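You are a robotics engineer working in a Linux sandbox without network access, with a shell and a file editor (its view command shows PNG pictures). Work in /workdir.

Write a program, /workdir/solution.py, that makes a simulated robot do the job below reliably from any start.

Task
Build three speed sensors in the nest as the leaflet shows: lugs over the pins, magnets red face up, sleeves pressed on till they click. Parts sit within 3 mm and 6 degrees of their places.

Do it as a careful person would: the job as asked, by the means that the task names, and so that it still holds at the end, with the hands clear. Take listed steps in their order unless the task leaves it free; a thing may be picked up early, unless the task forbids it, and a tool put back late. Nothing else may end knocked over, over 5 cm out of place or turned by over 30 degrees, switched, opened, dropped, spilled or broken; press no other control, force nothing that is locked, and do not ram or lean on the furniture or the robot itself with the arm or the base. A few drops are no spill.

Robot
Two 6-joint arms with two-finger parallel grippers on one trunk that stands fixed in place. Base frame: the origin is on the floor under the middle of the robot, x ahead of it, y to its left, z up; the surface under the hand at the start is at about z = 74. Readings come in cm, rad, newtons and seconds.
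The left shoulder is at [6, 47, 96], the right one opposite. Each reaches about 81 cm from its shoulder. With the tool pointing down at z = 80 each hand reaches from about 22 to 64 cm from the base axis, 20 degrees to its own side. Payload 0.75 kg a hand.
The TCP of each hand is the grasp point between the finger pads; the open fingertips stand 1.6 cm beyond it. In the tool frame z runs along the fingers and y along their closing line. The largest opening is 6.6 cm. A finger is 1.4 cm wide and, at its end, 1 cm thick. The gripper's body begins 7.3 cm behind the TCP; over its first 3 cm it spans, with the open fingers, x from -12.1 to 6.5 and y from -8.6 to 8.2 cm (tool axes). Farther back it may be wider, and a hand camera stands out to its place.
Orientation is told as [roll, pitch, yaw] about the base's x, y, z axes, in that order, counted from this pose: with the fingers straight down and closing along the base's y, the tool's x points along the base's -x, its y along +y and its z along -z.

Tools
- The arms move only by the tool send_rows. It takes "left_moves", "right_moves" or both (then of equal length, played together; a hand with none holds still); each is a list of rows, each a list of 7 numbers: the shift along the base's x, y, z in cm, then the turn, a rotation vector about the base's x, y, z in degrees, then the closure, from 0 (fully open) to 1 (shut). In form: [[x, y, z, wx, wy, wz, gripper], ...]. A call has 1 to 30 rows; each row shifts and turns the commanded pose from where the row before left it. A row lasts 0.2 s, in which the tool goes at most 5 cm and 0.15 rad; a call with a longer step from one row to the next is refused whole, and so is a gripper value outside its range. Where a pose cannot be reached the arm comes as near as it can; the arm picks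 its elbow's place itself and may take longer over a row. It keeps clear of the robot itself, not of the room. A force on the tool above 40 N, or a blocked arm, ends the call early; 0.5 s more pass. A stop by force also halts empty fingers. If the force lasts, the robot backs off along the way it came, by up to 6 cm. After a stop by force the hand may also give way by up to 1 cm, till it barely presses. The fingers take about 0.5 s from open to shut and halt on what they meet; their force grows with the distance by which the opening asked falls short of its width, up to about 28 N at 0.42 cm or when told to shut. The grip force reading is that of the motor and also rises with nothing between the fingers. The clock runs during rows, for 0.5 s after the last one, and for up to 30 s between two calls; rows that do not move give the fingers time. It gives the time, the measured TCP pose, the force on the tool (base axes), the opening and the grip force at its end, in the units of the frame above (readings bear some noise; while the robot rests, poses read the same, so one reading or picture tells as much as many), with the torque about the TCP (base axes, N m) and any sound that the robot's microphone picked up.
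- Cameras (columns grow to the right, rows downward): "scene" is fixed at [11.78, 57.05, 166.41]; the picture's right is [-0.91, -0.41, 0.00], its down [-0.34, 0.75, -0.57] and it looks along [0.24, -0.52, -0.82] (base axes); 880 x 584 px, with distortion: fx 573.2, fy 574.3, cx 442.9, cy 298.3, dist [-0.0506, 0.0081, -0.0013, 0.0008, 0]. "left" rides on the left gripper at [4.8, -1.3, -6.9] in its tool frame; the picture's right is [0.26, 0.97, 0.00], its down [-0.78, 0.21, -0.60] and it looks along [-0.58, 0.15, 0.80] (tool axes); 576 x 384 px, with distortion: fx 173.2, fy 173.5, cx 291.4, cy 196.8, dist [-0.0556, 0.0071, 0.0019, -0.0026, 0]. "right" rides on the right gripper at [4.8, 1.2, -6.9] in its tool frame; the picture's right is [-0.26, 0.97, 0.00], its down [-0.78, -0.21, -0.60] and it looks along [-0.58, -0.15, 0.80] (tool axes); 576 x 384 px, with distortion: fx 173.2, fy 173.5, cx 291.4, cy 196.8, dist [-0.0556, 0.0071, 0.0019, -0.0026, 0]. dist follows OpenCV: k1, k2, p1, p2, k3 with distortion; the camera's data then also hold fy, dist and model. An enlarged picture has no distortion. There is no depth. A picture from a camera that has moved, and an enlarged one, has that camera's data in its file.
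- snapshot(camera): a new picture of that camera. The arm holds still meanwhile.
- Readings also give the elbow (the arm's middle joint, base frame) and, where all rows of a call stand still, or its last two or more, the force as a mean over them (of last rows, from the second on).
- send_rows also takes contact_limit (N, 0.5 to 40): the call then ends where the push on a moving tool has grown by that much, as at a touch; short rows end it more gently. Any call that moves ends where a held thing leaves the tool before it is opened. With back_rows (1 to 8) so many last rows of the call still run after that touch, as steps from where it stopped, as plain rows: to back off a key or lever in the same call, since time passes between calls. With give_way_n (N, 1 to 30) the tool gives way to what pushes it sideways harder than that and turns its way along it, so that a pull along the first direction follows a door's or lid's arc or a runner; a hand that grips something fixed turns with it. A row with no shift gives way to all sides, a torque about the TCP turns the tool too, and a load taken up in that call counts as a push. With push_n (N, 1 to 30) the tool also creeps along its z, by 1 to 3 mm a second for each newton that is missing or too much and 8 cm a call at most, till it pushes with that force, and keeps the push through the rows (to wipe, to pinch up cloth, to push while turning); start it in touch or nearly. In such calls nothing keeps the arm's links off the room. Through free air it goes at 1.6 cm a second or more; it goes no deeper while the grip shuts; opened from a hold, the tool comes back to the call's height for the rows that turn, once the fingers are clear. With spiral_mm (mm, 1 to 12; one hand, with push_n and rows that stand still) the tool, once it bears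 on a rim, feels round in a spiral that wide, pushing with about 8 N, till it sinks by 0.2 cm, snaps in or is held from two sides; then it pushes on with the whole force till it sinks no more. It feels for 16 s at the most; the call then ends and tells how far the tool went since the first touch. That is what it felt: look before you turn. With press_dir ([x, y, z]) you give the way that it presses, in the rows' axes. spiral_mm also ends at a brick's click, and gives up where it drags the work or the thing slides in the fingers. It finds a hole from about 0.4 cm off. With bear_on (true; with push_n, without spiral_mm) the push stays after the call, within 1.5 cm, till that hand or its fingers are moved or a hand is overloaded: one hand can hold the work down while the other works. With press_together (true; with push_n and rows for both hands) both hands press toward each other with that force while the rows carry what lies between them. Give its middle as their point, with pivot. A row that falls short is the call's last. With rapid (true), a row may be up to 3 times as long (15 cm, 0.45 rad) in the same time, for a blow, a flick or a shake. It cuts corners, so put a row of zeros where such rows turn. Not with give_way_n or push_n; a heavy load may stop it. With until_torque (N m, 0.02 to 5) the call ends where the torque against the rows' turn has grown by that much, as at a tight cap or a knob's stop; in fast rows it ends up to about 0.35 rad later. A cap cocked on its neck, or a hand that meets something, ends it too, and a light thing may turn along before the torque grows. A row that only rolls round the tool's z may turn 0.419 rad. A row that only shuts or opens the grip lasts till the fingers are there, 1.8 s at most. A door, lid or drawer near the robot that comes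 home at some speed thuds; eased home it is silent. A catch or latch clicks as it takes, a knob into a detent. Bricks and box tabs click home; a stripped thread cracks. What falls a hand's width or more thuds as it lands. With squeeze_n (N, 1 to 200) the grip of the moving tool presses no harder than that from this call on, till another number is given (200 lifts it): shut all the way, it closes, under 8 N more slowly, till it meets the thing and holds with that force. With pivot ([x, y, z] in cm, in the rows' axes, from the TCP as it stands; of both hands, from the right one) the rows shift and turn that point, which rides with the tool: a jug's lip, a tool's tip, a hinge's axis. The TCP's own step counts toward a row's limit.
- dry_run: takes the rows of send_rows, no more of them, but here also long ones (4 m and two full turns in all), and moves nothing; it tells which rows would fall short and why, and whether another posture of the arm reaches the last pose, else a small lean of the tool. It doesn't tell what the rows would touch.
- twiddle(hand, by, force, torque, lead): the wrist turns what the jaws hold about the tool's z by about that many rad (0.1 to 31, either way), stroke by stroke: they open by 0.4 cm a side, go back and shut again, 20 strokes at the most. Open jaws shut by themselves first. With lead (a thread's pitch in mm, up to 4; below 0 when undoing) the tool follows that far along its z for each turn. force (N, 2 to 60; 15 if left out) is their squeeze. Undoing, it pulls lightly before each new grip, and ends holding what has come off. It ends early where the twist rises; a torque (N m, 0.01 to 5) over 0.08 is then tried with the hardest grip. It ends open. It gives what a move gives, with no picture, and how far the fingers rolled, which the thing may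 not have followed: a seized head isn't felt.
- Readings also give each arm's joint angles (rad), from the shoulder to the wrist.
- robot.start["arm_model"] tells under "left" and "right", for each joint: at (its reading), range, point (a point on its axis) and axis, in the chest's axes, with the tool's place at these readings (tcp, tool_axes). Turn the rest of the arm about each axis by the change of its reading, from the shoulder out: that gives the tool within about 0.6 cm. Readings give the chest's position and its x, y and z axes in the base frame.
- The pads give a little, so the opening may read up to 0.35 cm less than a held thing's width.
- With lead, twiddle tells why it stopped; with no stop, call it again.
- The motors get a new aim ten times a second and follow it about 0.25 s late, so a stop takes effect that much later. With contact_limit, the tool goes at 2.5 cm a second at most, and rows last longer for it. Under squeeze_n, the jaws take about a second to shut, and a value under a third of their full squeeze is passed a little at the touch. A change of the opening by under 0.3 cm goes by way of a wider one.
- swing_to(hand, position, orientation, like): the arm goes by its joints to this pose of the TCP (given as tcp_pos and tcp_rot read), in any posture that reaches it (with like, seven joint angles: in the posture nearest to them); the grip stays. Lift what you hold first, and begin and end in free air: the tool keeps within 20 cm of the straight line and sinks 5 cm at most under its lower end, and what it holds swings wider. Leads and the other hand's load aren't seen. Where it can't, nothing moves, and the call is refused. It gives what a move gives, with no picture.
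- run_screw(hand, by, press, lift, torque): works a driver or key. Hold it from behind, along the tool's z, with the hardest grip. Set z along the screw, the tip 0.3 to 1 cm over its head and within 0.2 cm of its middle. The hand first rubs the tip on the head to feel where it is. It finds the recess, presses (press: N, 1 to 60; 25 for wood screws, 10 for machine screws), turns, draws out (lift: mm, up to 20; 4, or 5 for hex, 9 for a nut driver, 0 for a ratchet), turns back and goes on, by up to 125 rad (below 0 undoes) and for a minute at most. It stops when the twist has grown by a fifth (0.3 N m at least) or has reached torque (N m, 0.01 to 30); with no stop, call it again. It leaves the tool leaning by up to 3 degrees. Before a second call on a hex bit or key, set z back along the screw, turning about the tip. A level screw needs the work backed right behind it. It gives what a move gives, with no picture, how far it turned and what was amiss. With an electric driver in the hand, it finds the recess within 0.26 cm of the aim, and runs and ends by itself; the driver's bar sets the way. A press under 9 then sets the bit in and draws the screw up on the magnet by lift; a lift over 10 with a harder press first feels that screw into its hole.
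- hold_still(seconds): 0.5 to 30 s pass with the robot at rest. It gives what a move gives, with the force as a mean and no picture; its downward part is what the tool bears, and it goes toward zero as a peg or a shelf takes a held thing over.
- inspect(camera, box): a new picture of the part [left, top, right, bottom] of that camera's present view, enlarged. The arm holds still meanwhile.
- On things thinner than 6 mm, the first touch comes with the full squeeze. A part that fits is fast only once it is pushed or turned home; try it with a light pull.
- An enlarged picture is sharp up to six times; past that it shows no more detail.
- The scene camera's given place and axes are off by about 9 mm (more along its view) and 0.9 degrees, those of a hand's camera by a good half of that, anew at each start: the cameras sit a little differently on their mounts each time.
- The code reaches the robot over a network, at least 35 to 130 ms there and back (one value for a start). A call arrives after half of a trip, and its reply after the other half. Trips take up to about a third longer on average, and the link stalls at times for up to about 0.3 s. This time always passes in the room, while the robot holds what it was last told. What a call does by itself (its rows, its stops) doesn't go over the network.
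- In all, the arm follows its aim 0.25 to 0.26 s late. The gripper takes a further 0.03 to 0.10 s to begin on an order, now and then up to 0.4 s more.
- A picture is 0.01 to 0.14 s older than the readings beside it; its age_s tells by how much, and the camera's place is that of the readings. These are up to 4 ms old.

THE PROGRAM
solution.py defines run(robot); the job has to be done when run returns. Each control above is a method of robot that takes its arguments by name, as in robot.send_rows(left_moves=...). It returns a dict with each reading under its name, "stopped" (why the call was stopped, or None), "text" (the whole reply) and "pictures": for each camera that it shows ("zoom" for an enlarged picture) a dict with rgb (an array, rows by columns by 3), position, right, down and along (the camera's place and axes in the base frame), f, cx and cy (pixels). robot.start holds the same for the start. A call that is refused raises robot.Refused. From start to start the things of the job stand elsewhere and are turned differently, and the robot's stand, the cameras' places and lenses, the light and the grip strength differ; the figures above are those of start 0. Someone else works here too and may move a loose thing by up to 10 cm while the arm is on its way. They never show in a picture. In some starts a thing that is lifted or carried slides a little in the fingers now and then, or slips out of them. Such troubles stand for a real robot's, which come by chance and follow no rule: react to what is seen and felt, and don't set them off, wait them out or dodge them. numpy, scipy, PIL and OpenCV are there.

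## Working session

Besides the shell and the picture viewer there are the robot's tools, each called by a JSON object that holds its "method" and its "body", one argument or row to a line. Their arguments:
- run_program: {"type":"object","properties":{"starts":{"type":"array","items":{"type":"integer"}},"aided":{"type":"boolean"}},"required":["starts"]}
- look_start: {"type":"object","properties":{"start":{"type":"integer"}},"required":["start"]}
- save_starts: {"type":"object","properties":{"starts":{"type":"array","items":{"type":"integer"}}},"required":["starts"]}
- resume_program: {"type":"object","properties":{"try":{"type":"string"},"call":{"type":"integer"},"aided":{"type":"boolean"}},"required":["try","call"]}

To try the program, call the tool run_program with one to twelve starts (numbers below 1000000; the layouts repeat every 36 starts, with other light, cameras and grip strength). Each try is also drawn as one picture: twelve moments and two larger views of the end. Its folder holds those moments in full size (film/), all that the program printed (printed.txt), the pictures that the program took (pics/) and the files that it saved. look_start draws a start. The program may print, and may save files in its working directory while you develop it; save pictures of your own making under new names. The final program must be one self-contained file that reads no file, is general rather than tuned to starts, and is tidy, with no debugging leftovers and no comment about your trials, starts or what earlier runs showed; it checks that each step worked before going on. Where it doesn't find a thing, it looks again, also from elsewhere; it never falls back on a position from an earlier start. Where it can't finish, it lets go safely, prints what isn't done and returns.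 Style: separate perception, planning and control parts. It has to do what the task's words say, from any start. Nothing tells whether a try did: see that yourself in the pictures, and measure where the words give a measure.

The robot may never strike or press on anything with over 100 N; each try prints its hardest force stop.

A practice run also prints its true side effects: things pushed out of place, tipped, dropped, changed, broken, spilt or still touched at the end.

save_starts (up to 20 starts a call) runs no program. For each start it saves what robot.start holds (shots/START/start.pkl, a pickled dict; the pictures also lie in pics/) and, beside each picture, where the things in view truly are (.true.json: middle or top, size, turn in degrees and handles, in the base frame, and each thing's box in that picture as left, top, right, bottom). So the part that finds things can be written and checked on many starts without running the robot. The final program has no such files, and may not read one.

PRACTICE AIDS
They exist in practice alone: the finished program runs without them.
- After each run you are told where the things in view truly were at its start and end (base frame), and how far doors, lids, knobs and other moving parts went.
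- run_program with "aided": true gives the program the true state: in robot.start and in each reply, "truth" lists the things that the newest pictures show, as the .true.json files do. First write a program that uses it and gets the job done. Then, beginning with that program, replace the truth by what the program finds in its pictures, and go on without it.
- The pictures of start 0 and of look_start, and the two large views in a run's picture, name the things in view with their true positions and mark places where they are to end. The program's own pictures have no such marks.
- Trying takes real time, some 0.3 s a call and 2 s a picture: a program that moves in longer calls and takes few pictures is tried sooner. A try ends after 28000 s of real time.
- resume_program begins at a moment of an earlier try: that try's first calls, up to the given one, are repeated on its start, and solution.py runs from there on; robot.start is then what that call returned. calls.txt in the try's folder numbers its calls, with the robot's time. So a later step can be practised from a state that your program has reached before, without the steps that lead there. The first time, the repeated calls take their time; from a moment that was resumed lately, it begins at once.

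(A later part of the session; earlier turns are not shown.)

```bash
cd /workdir; cat src/a_geom.py src/b_kin.py src/d_models.py
```

```text
import copy
import functools
import itertools
from dataclasses import dataclass

import cv2
import numpy as np
from scipy.optimize import least_squares
from scipy.spatial import ConvexHull
from scipy.spatial.transform import Rotation

# ======================================================================================
# GEOMETRY: poses are 4 x 4 matrices, lengths cm, angles rad
# ======================================================================================

EX, EY, UP = np.eye(3)
DEG = np.pi / 180


def unit(v):
    v = np.asarray(v, float)
    return v / (np.linalg.norm(v, axis=-1, keepdims=True) + 1e-12)


def norm(v):
    return float(np.linalg.norm(v))


def rot(vector):
    return cv2.Rodrigues(np.asarray(vector, float))[0]


def rotvec(R):
    return Rotation.from_matrix(R).as_rotvec()


def pose(R=None, p=(0, 0, 0)):
    """One pose, or an array of poses from arrays of axes and places."""
    R, p = np.eye(3) if R is None else np.asarray(R), np.asarray(p, float)
    T = np.zeros(np.broadcast_shapes(R.shape[:-2], p.shape[:-1]) + (4, 4))
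    T[..., :3, :3], T[..., :3, 3], T[..., 3, 3] = R, p, 1
    return T


def inv(T):
    return pose(T[:3, :3].T, -T[:3, :3].T @ T[:3, 3])


def apply(T, points):
    origin = T[..., :3, 3]
    return np.asarray(points, float) @ np.swapaxes(T[..., :3, :3], -1, -2) \
        + (origin if T.ndim == 2 else origin[..., None, :])


def shifted(T, shift):
    return pose(T[..., :3, :3], T[..., :3, 3] + shift)


def turned(T, vector, about):
    R = rot(vector)
    return pose(R @ T[:3, :3], about + R @ (T[:3, 3] - about))


def between(a, b):
    """Rotation vector of the shortest turn that takes direction a to direction b."""
    axis = np.cross(unit(a), unit(b))
    if norm(axis) < 1e-9:
        axis = np.cross(a, EX if abs(unit(a)[0]) < 0.9 else EY) * 1e-9
    return axis / norm(axis) * np.arctan2(norm(axis), unit(a) @ unit(b))


def angle(a, b):
    return float(np.arccos(np.clip(unit(a) @ unit(b), -1, 1)))


def wrap(a):
    return (a + np.pi) % (2 * np.pi) - np.pi


def heading(v):
    return float(np.arctan2(v[1], v[0]))


def direction(azimuth):
    return np.array([np.cos(azimuth), np.sin(azimuth), 0.0])


def difference(A, B):
    """Shift and turn (six numbers, outer axes) that take pose B to pose A."""
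    turn = rotvec(A[..., :3, :3] @ np.swapaxes(B[..., :3, :3], -1, -2))
    return np.concatenate([A[..., :3, 3] - B[..., :3, 3], turn], -1)


def nudged(T, step):
    return pose(rot(step[3:]) @ T[:3, :3], T[:3, 3] + step[:3])


def levelled(T, height):
    """A pose set upright at a given height."""
    return pose(spin(2, heading(T[:3, 0])), [*T[:2, 3], height])


def disc(radius):
    return cv2.getStructuringElement(cv2.MORPH_ELLIPSE, (2 * radius + 1,) * 2)


def grid(*axes):
    """Every combination of the values, as one flat array for each axis."""
    return [a.ravel() for a in np.meshgrid(*axes, indexing="ij")]


# ======================================================================================
# KINEMATICS
# ======================================================================================

SHOULDERS = {"left": np.array([6.0, 47, 96]), "right": np.array([6.0, -47, 96])}
UPPER_ARM, FOREARM, HAND = np.hypot(6.0, 30.0), 30.0, 20.0
ARM_BEND = np.arctan2(30.0, 6.0)
FLANGE = np.array([[0, 0, 1], [0, 1, 0], [-1, 0, 0.0]])
DOWN = np.diag([-1.0, 1.0, -1.0])
JOINT_LOW = np.array([-2.6, -1.5, 0.42, -2.6, 0.22, -2.95])     # clear of stops and singular postures
JOINT_HIGH = np.array([2.6, 1.15, 2.9, 2.6, 2.12, 2.95])


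def spin(axis, angles):
    """Rotation matrices about the x, y or z axis (0, 1, 2), for any array of angles."""
    angles = np.asarray(angles, float)
    R = np.zeros(angles.shape + (3, 3))
    i, j = (axis + 1) % 3, (axis + 2) % 3
    R[..., axis, axis] = 1
    R[..., i, i] = R[..., j, j] = np.cos(angles)
    R[..., j, i] = np.sin(angles)
    R[..., i, j] = -np.sin(angles)
    return R


def tool_axes(azimuth, lean=0.0):
    """The tool pointing down, hand camera away from `azimuth`, fingers leaning towards it."""
    return spin(2, azimuth) @ spin(1, -np.asarray(lean)) @ DOWN


def forward(shoulder, q):
    """Tool poses for joint angles q (..., 6)."""
    upper = spin(2, q[..., 0]) @ spin(1, q[..., 1])
    fore = upper @ spin(1, q[..., 2] - np.pi / 2)
    hand = fore @ spin(0, q[..., 3]) @ spin(1, q[..., 4]) @ spin(0, q[..., 5])
    return pose(hand @ FLANGE, shoulder + upper @ [6.0, 0, 30] + FOREARM * fore[..., 0] + HAND * hand[..., 0])


def inverse(shoulder, T):
    """Joint angles, elbow up, for tool poses T (..., 4, 4); out of reach the arm is stretched."""
    w = T[..., :3, 3] - HAND * T[..., :3, 2] - shoulder
    span = np.linalg.norm(w, axis=-1)
    rise = np.arcsin(w[..., 2] / span)
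    spread = (UPPER_ARM ** 2 - FOREARM ** 2) / span
    q0 = np.arctan2(w[..., 1], w[..., 0])
    q1 = ARM_BEND - rise - np.arccos(np.clip((span + spread) / (2 * UPPER_ARM), -1, 1))
    slope = np.arccos(np.clip((span - spread) / (2 * FOREARM), -1, 1)) - rise
    M = np.swapaxes(spin(2, q0) @ spin(1, slope), -1, -2) @ T[..., :3, :3] @ FLANGE.T
    return np.stack([q0, q1, np.pi / 2 + slope - q1, np.arctan2(M[..., 1, 0], -M[..., 2, 0]),
                     np.arccos(np.clip(M[..., 0, 0], -1, 1)),
                     np.arctan2(M[..., 0, 1], M[..., 0, 2])], -1)


def joint_room(q):
    """How far (rad) the joints are inside their comfortable ranges; below 0 outside."""
    return np.minimum(q - JOINT_LOW, JOINT_HIGH - q).min(-1)


def joint_loads(shoulder, q):
    """The pull of the hand's weight on each joint, in units of a usual load."""
    heights = forward(shoulder, q[..., None, :] + 1e-4 * np.eye(7, 6, -1))[..., 2, :] @ [-2, 0, -10, 1]
    return (heights[..., :1] - heights[..., 1:]) / 1e-4 / [30, 30, 30, 10, 10, 2]


class Calibration:
    """What lies between an arm's joint readings and the true place of its tool.

    The values, in units of their usual size: joint offsets, joint sag under load, a small shift
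    and turn at the flange, and the height of the stand.
    """
    USUAL = np.r_[0.02, 0.01, 0.01, 0.05, 0.05, 0.05, 1e-5, 0.003, 0.003, 0.004, 0.004, 0.002,
                  [0.15] * 3, [0.005] * 3, 0.15]

    def __init__(self, shoulder, values=0.0):
        self.offsets, self.sag, flange, lift = np.split(values * self.USUAL, [6, 12, 18])
        self.shoulder, self.flange = shoulder + lift * UP, nudged(np.eye(4), flange)

    def errors(self, q):
        return self.offsets + self.sag * joint_loads(self.shoulder, q)

    def tool(self, q):
        return forward(self.shoulder, q + self.errors(q)) @ self.flange

    def joints(self, T):
        """The joint readings at which the tool truly is at T."""
        q = inverse(self.shoulder, T @ inv(self.flange))
        return q - self.errors(q - self.offsets)


# ======================================================================================
# MODELS: the parts, the fixtures and the hand
# ======================================================================================

TABLE = 74.0
NEST_TOP = TABLE + 2.5
POCKETS = (-7.5, 0.0, 7.5)      # along the nest's y
FULL_OPENING = 6.6


def head_solid():
    """Origin under the flange, pole along z, lug along -x."""
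    lug = (-2.345, 0)
    creases = [teardrop(1.495, 0.79, 2.345, z) for z in (0, 0.9)]
    creases += [arc(r, z, 14, lug) for r in (0.328, 0.475) for z in (0, 0.9)]
    creases += [arc(0.941, 0.9, 24), arc(0.941, 2.16, 24), arc(0.297, 2.31, 10), arc(0.197, 5.0, 8)]
    creases += [rectangle(0.646, 0.845, 0.15, z, 0.25) for z in (-1.5, 0)]
    creases += [line([x, y, -1.5], [x, y, 0], 8) for x in (-0.606, 0.606) for y in (-0.805, 0.805)]
    bodies = [tube(1.495 - 0.705 * k, 0, 0.9, centre=(-2.345 * k, 0)) for k in np.linspace(0, 1, 5)]
    bodies += [tube(0.941, 0, 2.16), tube(0.79, 0, 2.31), tube(0.297, 0, 4.9), block(0.646, 0.845, -1.5, 0, 0.15)]
    walls = [(1.495, 0, 0.9, 0), (0.79, 0, 0.9, -2.345), (0.941, 0.9, 2.16, 0), (0.297, 2.31, 4.8, 0)]
    marks = {"dark": [arc(1.25, 0, 8), arc(1.25, 0.9, 8), arc(1.495, 0.45, 6, (0, 0), -1.8, 1.8),
                      arc(0.941, 1.6, 8), arc(0.6, 2.31, 4), rectangle(0.646, 0.845, 0.3, -0.8, 1)],
             "brass": [arc(0.4, z, 6, lug) for z in (0, 0.9)]}
    return Solid(creases, bodies, walls, marks)


def ring_solid():
    creases = [arc(r, z, 40) for r in (0.985, 1.278) for z in (0, 0.8)] + [arc(1.356, z, 48) for z in (0.1, 0.7)]
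    return Solid(creases, [tube(1.356, 0.1, 0.7, 0.985), tube(1.278, 0, 0.8, 0.985)], [(1.356, 0.1, 0.7, 0)],
                 {"green": [arc(1.12, z, 12) for z in (0, 0.8)]})


def magnet_solid():
    creases = [arc(0.333, z, 20) for z in (0, 0.8)] + [arc(0.85, z, 40) for z in (0.05, 0.75)]
    return Solid(creases, [tube(0.85, 0.05, 0.75, 0.333), tube(0.8, 0, 0.8, 0.333)], [(0.85, 0.05, 0.75, 0)],
                 {"red": [arc(0.6, 0.8, 12)], "dark": [arc(0.85, 0.35, 8), arc(0.6, 0, 12)]})


def coil_solid():
    creases = [arc(0.332, z, 20) for z in (0, 1.6)] + [arc(0.85, z, 40) for z in (0.035, 0.1, 1.5, 1.565)]
    bodies = [tube(0.85, 0.035, 0.1, 0.332), tube(0.85, 1.5, 1.565, 0.332), tube(0.81, 0, 1.6, 0.332)]
    marks = {"copper": [arc(0.81, z, 10) for z in (0.5, 1.1)], "pale": [arc(0.6, z, 8) for z in (0, 1.6)]}
    return Solid(creases, bodies, [(0.81, 0.1, 1.5, 0)], marks)


def sleeve_solid():
    """Origin in the open end."""
    creases = [arc(1.232, z, 48) for z in (0, 0.54, 3.41)] + [arc(1.103, 3.56, 48), arc(0.99, 0, 40)]
    return Solid(creases, [tube(1.232, 0, 3.41, 0.99), tube(1.103, 3.36, 3.56)], [(1.232, 0, 3.41, 0)])


def nest_solid():
    """Origin in the mouth of the middle pocket; the pins lie along -x."""
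    middle, tabs = (-0.8, 0), [(-0.8, -12.9), (-0.8, 12.9)]
    creases = [rectangle(5.0, 11.25, 0.6, 0, 0.45, middle), rectangle(5.48, 11.7, 0.8, -1.55, 0.9, middle)]
    for y in POCKETS:
        creases += [rectangle(0.84, 1.04, 0.3, 0, 0.2, (0, y)), rectangle(0.69, 0.89, 0.2, -0.18, 0.25, (0, y)),
                    arc(0.2, 0.76, 8, (-2.3, y))]
    creases += [arc(0.42, 0.07, 10, (x - 0.8, y)) for x in (-4, 4) for y in (-10.2, 10.2)]
    creases += [rectangle(1.2, 1.0, 0.1, -2.2, 0.7, tab) for tab in tabs]
    bodies = [block(5, 11.25, -2.5, 0, 0.6, middle), block(5.48, 11.7, -2.5, -1.55, 0.8, middle)]
    bodies += [block(1.2, 1.0, -2.5, -2.1, 0, tab) for tab in tabs] + [tube(0.55, -2.5, -1.7, 0, tab) for tab in tabs]
    bodies += [tube(0.2, 0, 0.76, 0, (-2.3, y)) for y in POCKETS]
    pocket_floors = [[x, y + d, -0.1] for y in POCKETS for x in (-0.2, 0.2) for d in (-0.3, 0.3)]
    return Solid(creases, bodies, marks={"dark": [pocket_floors]}, skin=0.22)


def board_solid(depth, studs, rail=False):
    """A kit board with rows of three studs (x, radius), and maybe a rail with pockets."""
    rows = (-5.5, 0, 5.5)
    creases = [rectangle(depth / 2, 9, 0.8, 0.8, 0.7)]
    creases += [arc(r, 1.2, int(6 + 10 * r), (x, y)) for x, r in studs for y in rows]
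    bodies = [block(depth / 2, 9, 0, 0.8, 0.8)] + [tube(r, 0, 1.2, 0, (x, y)) for x, r in studs for y in rows]
    if rail:
        creases += [rectangle(2.5, 8.5, 0.5, 2.5, 0.7, (5, 0))]
        creases += [rectangle(0.75, 0.95, 0.2, 2.5, 0.4, (5, y)) for y in rows]
        bodies += [block(2.5, 8.5, 0, 2.5, 0.5, (5, 0))]
    return Solid(creases, bodies, marks={"pale": [[[x, y, 0.8] for x in (-7, -2) for y in (-8, -3, 3, 8)]]}, skin=0.1)


def leaflet_solid():
    """Origin in the middle of its foot; it leans back along x."""
    top = np.array([14.0, 0, 26.3])
    creases = [line(-21 * EY + end, 21 * EY + end, 40) for end in (0 * top, top)]
    creases += [line(y * EY, y * EY + top, 24) for y in (-21, 21)]
    steps = np.linspace(0, 1, 21)[1:]
    bodies = [block(0.6, 21, 0, k * top[2], 0, (k * top[0] - 0.6, 0)) for k in steps]
    bodies += [block(3, 21, 0, 0.5, 0, (16.4, 0))]
    marks = {"pale": [line(-20.2 * EY + k * top, 20.2 * EY + k * top, 28) for k in (0.03, 0.15, 0.35)],
             "blue": [line([x, -23, 0], [x, 23, 0], 30) for x in (-0.8, -2.5)]
             + [line([0, y, 0], [8, y, 0], 8) for y in (-24, -22, 22, 24)]}
    return Solid(creases, bodies, marks=marks, skin=1.0)


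@dataclass(eq=False)
class Kind:
    """A kind of part. Heights are along its axis, or along the head's for `seat` and `mouth`."""
    name: str
    solid: Solid
    colour: str         # what gives it away from afar
    seat: float         # where its origin ends
    mouth: float        # where its origin is when it first meets what guides it
    holds: tuple        # where it can be gripped: (height, diameter, cost)
    round: bool = True
    reversible: bool = False


HEAD = Kind("head", head_solid(), "dark", 0.0, 1.5, ((1.6, 1.88, 0.0), (3.5, 0.6, 2.0)), round=False)
RING = Kind("ring", ring_solid(), "green", 0.9, 2.31, ((0.4, 2.71, 0.0),), reversible=True)
MAGNET = Kind("magnet", magnet_solid(), "red", 2.31, 5.0, ((0.4, 1.7, 0.0),))
COIL = Kind("coil", coil_solid(), "copper", 3.11, 5.0, ((0.8, 1.64, 0.0),), reversible=True)
SLEEVE = Kind("sleeve", sleeve_solid(), "", 1.7, 4.71, ((1.7, 2.46, 0.0), (2.6, 2.46, 0.2)))
KINDS = (HEAD, RING, MAGNET, COIL, SLEEVE)      # in the leaflet's order
NEST, LEAFLET = nest_solid(), leaflet_solid()
BOARDS = (board_solid(16, [(-4.5, 0.22)], rail=True), board_solid(18, [(-6, 0.85), (0, 0.22), (6, 0.85)]))

FINGERTIP = np.array([0.32, 0, 1.56])       # midway between the tips' edges, in the tool's frame


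def finger_section(opening, depth):
    """The span in x and in y of the finger on the +y side, `depth` behind its tip."""
    inner = opening / 2 + 0.099 * depth
    return (-0.18 - 0.359 * depth, 0.82 + 0.194 * depth), (inner, inner + 0.17 + 0.348 * depth)


def finger_corners(opening, depth):
    xs, ys = finger_section(opening, depth)
    return np.array([[x, y, FINGERTIP[2] - depth] for x in xs for y in ys])


def fingers_solid(opening):
    """The edges of both fingers that the hand's own camera sees."""
    tip, back = finger_corners(opening, 0), finger_corners(opening, 4)
    window = [[x, opening / 2 + 0.099 * depth, FINGERTIP[2] - depth]
              for x, depth in ((0.2, 1.8), (0.592, 3.8), (-0.524, 3.8))]
    edges = np.vstack([line(tip[0], tip[2], 14), line(tip[2], back[2], 14), line(tip[0], back[0], 20),
                       line(tip[3], back[3], 20), line(window[0], window[1], 8), line(window[0], window[2], 8)])
    return Solid([edges, edges * [1, -1, 1, 1, -1, 1]], [tube(0.1, 0.5, 0.6)], skin=1.0)


def finger_hulls(opening, mount):
    """The fingers as convex hulls in the frame of a camera at `mount`."""
    tip, back = finger_corners(opening, 0), finger_corners(opening, 8.5)
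    hulls = []
    for side in (1, -1):
        planes = ConvexHull(apply(inv(mount), np.vstack([tip, back]) * [1, side, 1])).equations
        hulls.append(np.unique(np.c_[planes[:, :3], 0.05 - planes[:, 3]].round(4), axis=0))
    return hulls


def box_points(xs, ys, z, step):
    """Points round the rim of a level rectangle."""
    x, y = grid(*(np.linspace(a, b, int(np.ceil((b - a) / step)) + 1) for a, b in (xs, ys)))
    rim = np.isin(x, xs) | np.isin(y, ys)
    return np.c_[x, y, np.full(len(x), z)][rim]


@functools.lru_cache(maxsize=64)
def hand_points(opening):
    """Points on the fingertips, on the rest of the fingers and on the hand's body."""
    def fingers(depths, step):
        one = np.vstack([box_points(*finger_section(opening, d), FINGERTIP[2] - d, step) for d in depths])
        return np.vstack([one, one * [1, -1, 1]])

    blocks = [((-3.5, 3.5), (-8.6, 8.6), (-7.3, -10.5)), ((-1, 1), (-6, 6), (-7.3,)),
              ((3.5, 6.5), (-2.5, 2.5), (-6.0, -9.0)), ((-12.1, -5.5), (-2.5, 2.5), (-8.5, -13.5)),
              ((-4, 4), (-4, 4), (-14, -19, -24))]
    body = np.vstack([box_points(xs, ys, z, 2.9 if z > -12 else 4) for xs, ys, zs in blocks for z in zs])
    return fingers((0, 0.45, 0.9), 0.55), fingers((1.6, 2.6, 3.8, 5.2, 6.8), 1.4), body
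```

```bash
cd /workdir; cat src/h_control.py
```

```text
# ======================================================================================
# CONTROL: one arm with its gripper and its camera
# ======================================================================================

class Setback(Exception):
    """A step went wrong in a way that calls for a new look and a new try."""


class Lost(Setback):
    """The part has left the fingers."""


class Arm:
    """An arm, steered by its joints. Each joint follows its aim only beyond a dead band, so the
    aim is kept that far ahead of where the joint is to go."""
    DEAD_BAND = np.array([3.5, 16, 9, 4, 5, 5.5]) / 1000
    STIFFNESS = np.array([43, 265, 227, 10, 37, 10.4]) * 100      # N cm per rad
    SQUEEZE = 20

    def __init__(self, robot, side):
        self.robot, self.side, self.shoulder = robot, side, SHOULDERS[side]
        self.calibration = Calibration(self.shoulder)
        self.opening, self.grip = FULL_OPENING, None
        self.note(robot.start)
        self.aim = inverse(self.shoulder, shifted(forward(self.shoulder, self.q), 0.9 * UP))
        self.lens = {key: value for key, value in robot.start["pictures"][side].items() if key != "rgb"}
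        self.frame = np.array(robot.start["pictures"][side]["rgb"].shape[1::-1])
        self.mount = self.stated_mount = inv(forward(self.shoulder, self.q)) @ self.stated_pose(self.lens)
        self.gains = np.ones(3, np.float32)

    def note(self, reply):
        axes = Rotation.from_euler("xyz", reply[self.side + "_tcp_rot"]).as_matrix() @ DOWN
        self.q = inverse(self.shoulder, pose(axes, reply[self.side + "_tcp_pos"]))
        self.width, self.reply = reply[self.side + "_width"], reply

    @property
    def tool(self):
        return self.calibration.tool(self.q)

    # ---- camera

    @staticmethod
    def stated_pose(picture):
        u, _, v = np.linalg.svd(np.array([picture[axis] for axis in ("right", "down", "along")]).T)
        return pose(u @ v, picture["position"])

    def enlarge(self, point, half):
        """An enlarged picture that shows `half` cm above and below a point in the tool's frame."""
        local = apply(inv(self.mount), point)
        slopes = local[:2] / max(local[2], 1)
        centre = slopes * (1 + self.lens["dist"][0] * min(slopes @ slopes, 3)) * self.lens["f"]
        size = np.clip(half / norm(local) * self.lens["f"] / self.frame[1], 1 / 12, 0.49) * self.frame
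        centre = np.clip(centre + [self.lens["cx"], self.lens["cy"]], size, self.frame - size)
        box = [float(edge) for edge in (*(centre - size), *(centre + size))]
        picture = self.robot.inspect(camera=self.side, box=box)["pictures"]["zoom"]
        self.q = inverse(self.shoulder, self.stated_pose(picture) @ inv(self.stated_mount))
        return dict(picture, rgb=picture["rgb"] * self.gains)

    def view(self, point, half):
        picture = self.enlarge(apply(inv(self.tool), point), half)
        view = View(picture, self.tool @ self.mount, finger_hulls(self.width, self.mount), point)
        view.q = self.q
        return view

    # ---- motion

    def play(self, aims):
        """Sends joint aims as rows. Raises a Setback if they are cut short."""
        for first in range(0, len(aims), 30):
            batch = np.vstack([self.aim, aims[first:first + 30]])
            poses = forward(self.shoulder, batch)
            rows = [[*step[:3], *step[3:] / DEG, 1 - self.opening / FULL_OPENING]
                    for step in difference(poses[1:], poses[:-1])]
            self.note(self.robot.send_rows(**{self.side + "_moves": np.array(rows).tolist()}, squeeze_n=self.SQUEEZE))
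            self.aim = self.q if self.reply["stopped"] else batch[-1]
            if self.grip is not None and self.width < 0.3 * self.grip:
                self.grip = None
                raise Lost("the part has slipped out of the fingers")
            if self.reply["stopped"]:
                raise Setback(f"the {self.side} arm was stopped: {self.reply['stopped']}")

    def follow(self, path, pace):
        """Moves through free air along a dense path of joint readings, at most `pace` cm a row."""
        poses = forward(self.shoulder, path)
        steps = difference(poses[1:], poses[:-1])
        lengths = np.maximum(np.linalg.norm(steps[:, :3], axis=1), 32 * np.linalg.norm(steps[:, 3:], axis=1))
        along = np.r_[0, np.cumsum(lengths + 1e-9)]
        speeds = np.ones(int(along[-1] / pace) + 3)
        speeds[[0, -1]], speeds[-2] = 0.35, 0.7
        marks = np.cumsum(speeds) / speeds.sum() * along[-1]
        start, aims, lead = self.q, [], np.clip(self.aim - self.q, -self.DEAD_BAND, self.DEAD_BAND)
        for mark in marks:
            q = np.array([np.interp(mark, along, column) for column in path.T])
            lead = np.clip(lead + 8 * (q - start), -self.DEAD_BAND, self.DEAD_BAND)
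            aims, start = aims + [q + lead], q
        self.play(np.array(aims + aims[-1:]))
        self.aim = self.q + lead

    def travel(self, path):
        """Follows a planned route of true joint angles."""
        readings = path - self.calibration.errors(path - self.calibration.offsets)
        goal = self.calibration.joints(forward(self.shoulder, path[-1]))
        share = np.linspace(0, 1, len(path))[:, None]
        readings += (1 - share) * (self.q - readings[0]) + share * (goal - readings[-1])
        self.follow(readings, 3.0 if self.grip is None else 2.2)

    def glide(self, goal, pace=1.2):
        """Moves the tool in a straight line."""
        start = self.tool
        way = difference(goal, start)
        poses = np.array([nudged(start, share * way) for share in np.linspace(0, 1, 12)[1:]])
        self.follow(np.vstack([self.q, self.calibration.joints(poses)]), pace)

    def step(self, goal):
        """One small move to a tool pose."""
        need = self.calibration.joints(goal) - self.calibration.joints(self.tool)
        way = np.sign(need) * (np.abs(need) > 0.0007)
        slack = np.maximum(0.85 * self.DEAD_BAND - way * (self.aim - self.q), 0)
        self.play(np.array([self.aim + need + way * slack]))

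    def miss(self, goal):
        """How far the fingertips are beside the vertical line through their place in a tool pose."""
        return norm((apply(self.tool, FINGERTIP) - apply(goal, FINGERTIP))[:2])

    def above(self, goal):
        return apply(self.tool, FINGERTIP)[2] - apply(goal, FINGERTIP)[2]

    def line_up(self, goal, height, tolerance):
        """Sinks onto the vertical line over a tool pose, till it is `height` above it."""
        for _ in range(24):
            left = self.above(goal) - height
            if left < 0.12 and self.miss(goal) < tolerance:
                return
            self.step(shifted(goal, (height + left - np.clip(left, 0.0, 0.35)) * UP))

    def lower(self, goal, steer_above=0.0):
        """Sinks to a tool pose or till it bears on something, and tells how far short it is.
        Below `steer_above` the hand gives way sideways to what guides its load."""
        stalls = 0
        while (left := self.above(goal)) > 0.05 and stalls < 2:
            drop = min(left, 0.3)
            self.step(shifted(goal, (left - drop) * UP) if left > steer_above else shifted(self.tool, -drop * UP))
            stalls = stalls + 1 if left - self.above(goal) < 0.3 * drop else 0
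        return left

    def bear(self, force):
        """Sets the aim so that the fingertips push with a force (N, base axes)."""
        tips = apply(self.calibration.tool(self.q + 1e-4 * np.eye(7, 6, -1)), FINGERTIP[None])[:, 0]
        aim = self.q + (tips[1:] - tips[0]) / 1e-4 @ force / self.STIFFNESS
        rows = int(np.abs(aim - self.aim).max() / 0.015) + 1
        self.play(np.linspace(self.aim, aim, rows + 1)[1:])

    # ---- gripper

    def open(self, opening):
        self.grip = None
        if abs(opening - self.opening) > 0.05:
            self.opening = min(opening, FULL_OPENING)
            self.play(np.array([self.aim] * 2))

    def close(self):
        self.opening = 0.0
        self.play(np.array([self.aim] * 3))
```

```bash
cd /workdir; cat src/i_job.py
```

```text
# ======================================================================================
# THE JOB
# ======================================================================================

class GiveUp(Exception):
    """The job cannot go on."""


class Bench:
    """What is known of the things on the table."""

    def __init__(self):
        self.nest, self.leaflet, self.boards, self.loose = None, None, [], []
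        self.built = [[] for _ in POCKETS]
        self.bare = None

    def station(self, index):
        return self.nest.T @ pose(None, POCKETS[index] * EY)

    def stacks(self, without=None):
        return [Thing(kind.solid, seats(kind, self.station(index))[0], kind)
                for index, kinds in enumerate(self.built) if index != without for kind in kinds]

    def plates(self):
        return [thing for thing in (self.nest, *self.boards) if thing]

    def solids(self, without=None):
        things = [self.leaflet, *self.loose, *self.stacks(without)]
        return [thing for thing in things if thing and thing is not without]

    def terrain(self, without=None):
        """The terrain, leaving out one loose part or the stack of one station."""
        return Terrain(self.plates() + self.solids(without))

    def waiting(self, kind):
        """The stations that lack a kind of part."""
        return [index for index, kinds in enumerate(self.built) if kind not in kinds]

    def parts(self, kind):
        return [thing for thing in self.loose if thing.kind is kind]

    def lacking(self):
        return [kind for kind in KINDS if len(self.parts(kind)) < len(self.waiting(kind))]

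    def add(self, part):
        self.loose = [thing for thing in self.loose if norm(thing.middle - part.middle) > 1.2] + [part]

    def spots(self, terrain):
        """Free places on the table between the arms, each with a cost for lack of room."""
        x, y = grid(np.arange(22, 58, 1.0), np.arange(-36, 36.5, 1.0))
        places = np.c_[x, y, np.full(len(x), TABLE)]
        free = cv2.distanceTransform((terrain.layers[0] < TABLE + 0.1).astype(np.uint8), cv2.DIST_L2, 5)
        inland = cv2.distanceTransform(self.table, cv2.DIST_L2, 5)[Mosaic.cells(places)] * Mosaic.CELL
        room = np.minimum(free[terrain.cells(places)] * terrain.CELL, inland)
        merit, spots = np.minimum(room, 5) - 0.03 * np.abs(y) - 0.02 * x - 99 * (room < 2.6), []
        while len(spots) < 12 and merit.max() > -9:
            best = merit.argmax()
            spots.append((places[best], 0.5 * max(4.5 - room[best], 0)))
            merit[np.linalg.norm(places - places[best], axis=1) < 6] = -99
        return spots

    def recheck(self, view, without):
        """Brings the neighbours of what a view is aimed at into line with that view."""
        for thing in self.plates() + self.loose:
            if thing is not without and thing.solid.distance(apply(inv(thing.T), view.target)) < 5:
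                fit = track([view], thing, 0.6, (0.4, 0.4, 0.02, 0.002, 0.002, 0.02))
                if fit.merit > 0.4 and fit.count > 25:
                    thing.T = fit.T


class Scout:
    """Moves the hands about in free air, and finds things with their cameras."""

    def __init__(self, robot):
        self.arms = [Arm(robot, side) for side in SHOULDERS]
        self.bench, self.active = Bench(), None

    def park(self, arm):
        home = pose(tool_axes(0.0), [31, arm.shoulder[1], 102])
        arm.travel(route(arm, self.bench.terrain(), home))
        self.active = None

    def bring(self, arm, tool, load=None, terrain=None):
        """Takes a hand to a pose above the parts, the other hand being out of the way."""
        if self.active not in (None, arm):
            self.park(self.active)
        self.active = arm
        arm.travel(route(arm, terrain or self.bench.terrain(), tool, load))

    def look(self, point, distance, slant, half, others=(), terrain=None):
        """A view of a point, by whichever hand is better placed; None if neither can see it."""
        terrain, options = terrain or self.bench.terrain(), []
        for arm in self.arms:
            tool, cost = best_viewpoint(arm, terrain, point, distance, slant, others)
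            options.append((cost + 0.03 * norm(point - arm.shoulder) + 0.5 * (arm is not self.active), arm, tool))
        _, arm, tool = min(options, key=lambda option: option[0])
        if tool is None:
            return None
        self.bring(arm, tool, terrain=terrain)
        arm.open(FULL_OPENING)
        return arm.view(point, half)

    def check_cameras(self):
        for arm in self.arms:
            self.park(arm)
        for arm in self.arms:
            for attempt in range(6):
                if attempt:
                    arm.glide(shifted(arm.tool, [2, -0.04 * arm.shoulder[1], -2]))
                arm.open(FULL_OPENING - 0.8 * (attempt % 3))
                picture = arm.enlarge(FINGERTIP - 0.5 * UP, 4.1)
                mount = fit_mount(picture, arm.width, arm.stated_mount)
                if mount is not None:
                    arm.mount, arm.gains = mount, white_balance(picture["rgb"])
                    break
            else:
                raise GiveUp(f"the {arm.side} camera does not make out its own fingers")
            arm.open(FULL_OPENING)

    def find_nest(self):
        views = []
        for x, y in [(44, 0), (44, -10), (44, 10), (52, 0), (36, 0), (44, -20), (44, 20)] * 2:
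            point = np.array([x, y, NEST_TOP])
            views.append(self.look(point, 32, 0.3, 15, views[-3:]))
            T = views[-1] and fit_nest(views[-1], pose(None, point), 11)
            if T is not None:
                self.bench.nest = Thing(NEST, levelled(T, NEST_TOP))
                return
        raise GiveUp("the nest is nowhere to be seen")

    def calibrate(self):
        """Learns both arms' errors from many views of the nest."""
        sightings, nest = {side: [] for side in SHOULDERS}, self.bench.nest
        for arm in sorted(self.arms, key=lambda arm: arm is not self.active):
            seen, tried = sightings[arm.side], [arm.q]
            while len(seen) < 12 and len(tried) <= 30:
                terrain, point = self.bench.terrain(), apply(nest.T, [-0.8, 0, 0])
                self.bring(arm, novel_viewpoint(arm, terrain, point, tried), terrain=terrain)
                view = arm.view(point, 11)
                tried.append(view.q)
                T = fit_nest(view, nest.T, 6 if len(seen) < 6 else 2.5)
                if T is not None:
                    seen.append((view.q, arm.mount @ inv(view.T) @ T))
                    if len(seen) in (1, 3, 6, 12) or len(tried) > 20:
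                        nest.T, calibrations = fit_calibrations(sightings)
                        for each in self.arms:
                            each.calibration = calibrations.get(each.side, each.calibration)
            if len(seen) < 6:
                raise GiveUp(f"the {arm.side} camera does not make out the nest")

    def overview(self, points, slant):
        terrain = self.bench.terrain()
        views = (self.look(np.array([x, y, TABLE]), 30, slant, 13, terrain=terrain) for x, y in points)
        return [view for view in views if view]

    def survey(self, shift=0.0, slant=0.0):
        """Looks over the whole table for the fixtures and the parts."""
        bench, side = self.bench, self.active.shoulder[1] / 47 if self.active else 1
        rows = [(x, side * y + shift) for k, y in enumerate((46, 28, 10, -8, -26, -44))
                for x in (31, 47, 63)[::(-1) ** k]]
        views, spent = self.overview(rows, slant), []
        for y in (0, 18, -18, 9, -9, None):
            T = fit_leaflet([view for view in views if view.target[0] > 55 and abs(view.target[1]) < 36])
            if T is not None:
                bench.leaflet = Thing(LEAFLET, T)
            if bench.leaflet or y is None:
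                break
            views += self.overview([(66, y)], 0.7)
        for _ in range(8):
            mosaic = Mosaic(views)
            bench.table = mosaic.table()
            share, place = mosaic.peak(mosaic.mean(mosaic.unseen() * self.region(), 2), spent, 8)
            if share < 0.5:
                break
            spent.append(place)
            views += self.overview([place[:2]], slant)
        found = mosaic.boards([thing for thing in (bench.nest, bench.leaflet) if thing])
        bench.boards = found + [old for old in bench.boards if all(old.solid is not new.solid for new in found)]
        self.examine(mosaic, 40)

    def region(self):
        """The cells of the table that either hand can reach."""
        places = Mosaic.place(np.stack(np.indices(Mosaic.SHAPE), -1))
        reach = np.min([np.linalg.norm((places - shoulder)[..., :2], axis=-1) for shoulder in SHOULDERS.values()], 0)
        region = self.bench.table * (reach < 72) * (places[..., 0] < 74)
        if self.bench.leaflet:
            local = apply(inv(self.bench.leaflet.T), places)
            region *= (local[..., 0] < 0) | (np.abs(local[..., 1]) > 22)
        return region.astype(np.float32)

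    def examine(self, mosaic, tries):
        """Takes a close look at whatever a mosaic hints at, till no part is lacking."""
        bench, region, spent = self.bench, self.region(), []
        while bench.lacking() and len(spent) < tries:
            hints = mosaic.hints(bench.plates(), bench.solids(), region)
            strength, place = mosaic.peak(hints, spent, 2.2)
            if strength < 0.2:
                break
            if self.active:
                near = np.linalg.norm(mosaic.place(np.stack(np.indices(mosaic.SHAPE), -1)) - self.active.tool[:3, 3], axis=-1)
                _, place = mosaic.peak((hints > min(0.7 * strength, 0.9)) * (hints == cv2.dilate(hints, disc(5))) * (300 - near), spent, 2.2) \
                    if strength > 0.9 else (0, place)
            spent.append(place)
            self.identify(place)

    def identify(self, place):
        bench, views, terrain = self.bench, [], self.bench.terrain()
        floors = Terrain(bench.plates()).floors(place)
        point, kinds = np.r_[place[:2], floors[0] + 1], [kind for kind in KINDS if bench.waiting(kind)]
        for count in (2, 3):
            while len(views) < count:
                views.append(self.look(point, 19, 0.45, 4.6, views, terrain))
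                if views[-1] is None:
                    return
            fit, kind = identify(views, point, floors, kinds)
            if fit.merit > 0.55 or fit.merit < 0.25:
                break
            point = apply(fit.T, kind.solid.middle)
        if fit.merit > 0.4:
            bench.add(Thing(kind.solid, righted(kind, fit.T), kind))

    def search(self, kind, last_seen):
        """Looks for lacking parts, first where one was last seen and then everywhere."""
        enough = lambda: kind not in self.bench.lacking()
        if last_seen is not None:
            x, y = last_seen[:2]
            self.examine(Mosaic(self.overview([(x - 4, y - 6), (x + 4, y + 6)], 0.2)), 6)
        for shift, slant in ((-6, 0.35), (3, 0.6)):
            if not enough():
                self.survey(shift, slant)


class Job:
    """Builds the sensors, one kind of part after the other."""

    def __init__(self, robot):
        self.scout = Scout(robot)
        self.arms, self.bench = self.scout.arms, self.scout.bench
        self.last_seen = None

    def prepare(self):
        self.scout.check_cameras()
        self.scout.find_nest()
        self.scout.calibrate()
        self.scout.survey()

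    def build(self):
        for kind in KINDS:
            for _ in range(20):
                if not self.bench.waiting(kind):
                    break
                self.advance(kind)
            else:
                raise GiveUp(f"a {kind.name} will not go into its place")

    def advance(self, kind):
        if kind in self.bench.lacking():
            self.scout.search(kind, self.last_seen)
        if not self.bench.parts(kind):
            raise GiveUp(f"a {kind.name} is nowhere to be seen")
        try:
            self.move(*self.choose(kind))
        except Setback as setback:
            print(f"{kind.name}: {setback}")
            self.withdraw()

    def withdraw(self):
        arm = self.scout.active
        if arm:
            arm.glide(hover_over(arm.tool, arm.width))

    def choose(self, kind):
        """The next part, its station and its journey."""
        bench = self.bench
        parts, stations = bench.parts(kind), bench.waiting(kind)
        journeys = {index: Journey(self.arms, bench.terrain(index), kind, bench.station(index)) for index in stations}
        costs = {}
        for part in parts:
            terrain = bench.terrain(part)
            for index in stations:
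                costs[part, index] = min(journeys[index].best_grasp(terrain, terrain.settled(part)).cost, 12)
        count = min(len(parts), len(stations))
        pairings = [list(zip(some, places)) for some in itertools.combinations(parts, count)
                    for places in itertools.permutations(stations, count)]
        part, index = min(min(pairings, key=lambda pairs: sum(map(costs.get, pairs))), key=costs.get)
        if costs[part, index] < 7:
            return part, index, journeys[index]
        return part, index, self.detour(part, index)

    def detour(self, part, index):
        bench = self.bench
        terrain = Terrain(bench.plates() + [thing for thing in bench.solids(index) if thing is not part])
        return Journey(self.arms, terrain, part.kind, bench.station(index), rests(part, bench.spots(terrain)))

    def move(self, part, index, journey):
        """Takes a part one step on: into its seat, or to a rest from which that can be reached."""
        arm, held = self.pick(part, journey)
        try:
            opening = arm.grip + GRIP_ROOM
            stop = journey.best_stop(arm, held, opening) or self.detour(part, index).best_stop(arm, held, opening)
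            T, is_seat = stop or (part.T, False)
            if is_seat:
                self.insert(arm, part.kind, held, T, index)
            else:
                self.put_down(arm, part.kind, held, T)
        except Lost:
            self.last_seen = arm.tool[:3, 3]
            raise

    def confirm(self, part, views):
        fit = track(views, part, 1.0, (0.5, 0.5, 0.15, 0.03, 0.03, 0.2))
        if fit.merit < 0.33:
            self.bench.loose.remove(part)
            raise Setback("it is not where it was seen")
        part.T = righted(part.kind, fit.T)

    def pick(self, part, journey):
        """Grips and lifts a part; gives the arm and the part's pose in the tool's frame."""
        bench, self.last_seen = self.bench, part.middle
        terrain = bench.terrain(part)
        grasp = journey.best_grasp(terrain, terrain.settled(part))
        if not np.isfinite(grasp.cost):
            bench.loose.remove(part)
            raise Setback("no grip on it leads to its place")
        arm, opening = grasp.arm, grasp.diameter + GRIP_ROOM
        self.scout.bring(arm, peek(arm, terrain, hover_over(part.T @ grasp.tool, FULL_OPENING), part.middle))
        views = [arm.view(part.middle, 4.5)]
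        self.confirm(part, views)
        bench.recheck(views[0], part)
        terrain = bench.terrain(part)
        grasp = journey.best_grasp(terrain, terrain.settled(part), grasp)
        if not np.isfinite(grasp.cost):
            raise Setback("there is no room for the fingers")
        arm.open(grasp.diameter + GRIP_ROOM)
        self.scout.bring(arm, hover_over(part.T @ grasp.tool, arm.width))
        arm.glide(shifted(part.T @ grasp.tool, 2.4 * UP))
        self.confirm(part, views + [arm.view(part.middle, part.solid.radius + 0.8)])
        tool = part.T @ grasp.tool
        arm.line_up(tool, 1.2, 0.1)
        arm.lower(tool)
        arm.close()
        bench.loose.remove(part)
        if not -0.5 < arm.width - grasp.diameter < 0.45:
            arm.open(max(arm.width + 0.6, grasp.diameter + GRIP_ROOM))
            raise Setback("the fingers did not close on it")
        arm.grip, held = arm.width, inv(arm.tool) @ part.T
        arm.glide(hover_over(arm.tool, arm.width, self.load(part.kind, held)))
        return arm, self.in_hand(arm, part.kind, held)

    @staticmethod
    def load(kind, held):
        return apply(held, kind.solid.creases[::5, :3])

    def in_hand(self, arm, kind, held):
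        """Where a part sits in the tool's frame, as the hand's camera sees it."""
        view = arm.view(apply(arm.tool @ held, kind.solid.middle), kind.solid.radius + 0.4)
        fit = fit_held(view, kind, view.T @ inv(arm.mount), held)
        return arm.mount @ inv(view.T) @ fit.T if fit.merit > 0.3 else held

    def let_go(self, arm):
        arm.bear(np.zeros(3))
        arm.open(arm.width + GRIP_ROOM)
        arm.glide(hover_over(arm.tool, arm.width))

    def put_down(self, arm, kind, held, T):
        self.scout.bring(arm, hover_over(T @ inv(held), arm.width, self.load(kind, held)), self.load(kind, held))
        held = self.in_hand(arm, kind, held)
        tool = T @ inv(held)
        arm.glide(shifted(tool, 1.0 * UP))
        arm.lower(shifted(tool, -0.4 * UP), 0.7)
        part = Thing(kind.solid, arm.tool @ held, kind)
        self.let_go(arm)
        self.bench.add(part)

    def find_station(self, arm, index, load=None):
        """The pose of a station's pocket or, once that is in, of its head."""
        bench = self.bench
        station, stack = bench.station(index), bench.built[index]
        point = apply(station, [-0.8, 0, 1.2 if stack else 0])
        arm.glide(peek(arm, bench.terrain(), arm.tool, point, load))
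        view = arm.view(point, 3.6 if stack else 5.0)
        if not stack:
            fit = track([view], bench.nest, 0.8, (0.5, 0.5, 0.15, 0.004, 0.004, 0.02))
            station = fit.T @ pose(None, POCKETS[index] * EY)
        else:
            solid = functools.reduce(lambda both, kind: both.behind(kind.solid, kind.seat), stack[1:], HEAD.solid)
            fit = track([view], Thing(solid, station), 0.8, (0.5, 0.5, 0.15, 0.004, 0.004, 0.05))
            station = fit.T
        if fit.merit < 0.3:
            raise Setback("its station is not as it should be")
        return station

    def insert(self, arm, kind, held, seat, index):
        """Lowers a held part into its seat and lets go."""
        bench = self.bench
        on_station = inv(bench.station(index)) @ seat
        hover = hover_over(seat @ inv(held), arm.width, self.load(kind, held))
        self.scout.bring(arm, shifted(hover, 0.6 * UP), self.load(kind, held))
        for attempt in range(4):
            station = self.find_station(arm, index, self.load(kind, held))
            held = self.in_hand(arm, kind, held)
            tool = station @ on_station @ inv(held)
            mouth = kind.mouth - kind.seat
            arm.glide(hover_over(tool, arm.width, self.load(kind, held)))
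            arm.glide(shifted(tool, (mouth + 0.9) * UP))
            arm.line_up(tool, mouth + 0.25, 0.04)
            left = arm.lower(shifted(tool, -0.15 * UP), mouth + 0.1) - 0.15
            if left < (0.8 if kind is SLEEVE else 0.3):
                break
            arm.bear(np.zeros(3))
            arm.glide(hover_over(arm.tool, arm.width, self.load(kind, held)))
        else:
            raise GiveUp("it does not go in")
        self.let_go(arm)
        bench.built[index].append(kind)
        if kind is SLEEVE:
            self.press(index)

    def press(self, index):
        bench = self.bench
        terrain, top = bench.terrain(index), apply(bench.station(index), (SLEEVE.seat + 3.56) * UP)
        turn, lean = grid(np.arange(24) * 15 * DEG, np.arange(0, 41, 5) * DEG)
        R = tool_axes(turn, lean)
        tools = pose(R, top - (R @ (FINGERTIP + 0.5 * np.minimum(lean / 0.1, 1)[:, None] * EX)[..., None])[..., 0])
        costs = np.array([work_costs(arm, terrain, tools, 0.0) + 2 * lean for arm in self.arms])
        side, best = np.unravel_index(costs.argmin(), costs.shape)
        arm, on_station = self.arms[side], inv(bench.station(index)) @ tools[best]
        self.scout.bring(arm, shifted(tools[best], 3 * UP))
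        arm.close()
        tool = self.find_station(arm, index) @ on_station
        arm.glide(shifted(tool, 1.8 * UP))
        arm.line_up(tool, 1.0, 0.1)
        arm.lower(shifted(tool, -0.2 * UP), 1.0)
        for force in (5, 10, 15, 20, 25, 30, 35):
            arm.bear(-force * UP)
            if "click" in arm.reply["text"]:
                break
        arm.bear(np.zeros(3))
        arm.glide(shifted(arm.tool, 3 * UP))

    def finish(self):
        if self.scout.active:
            self.scout.park(self.scout.active)


def run(robot):
    job = Job(robot)
    try:
        job.prepare()
        job.build()
    except GiveUp as reason:
        print("Not finished:", reason)
    job.finish()
```

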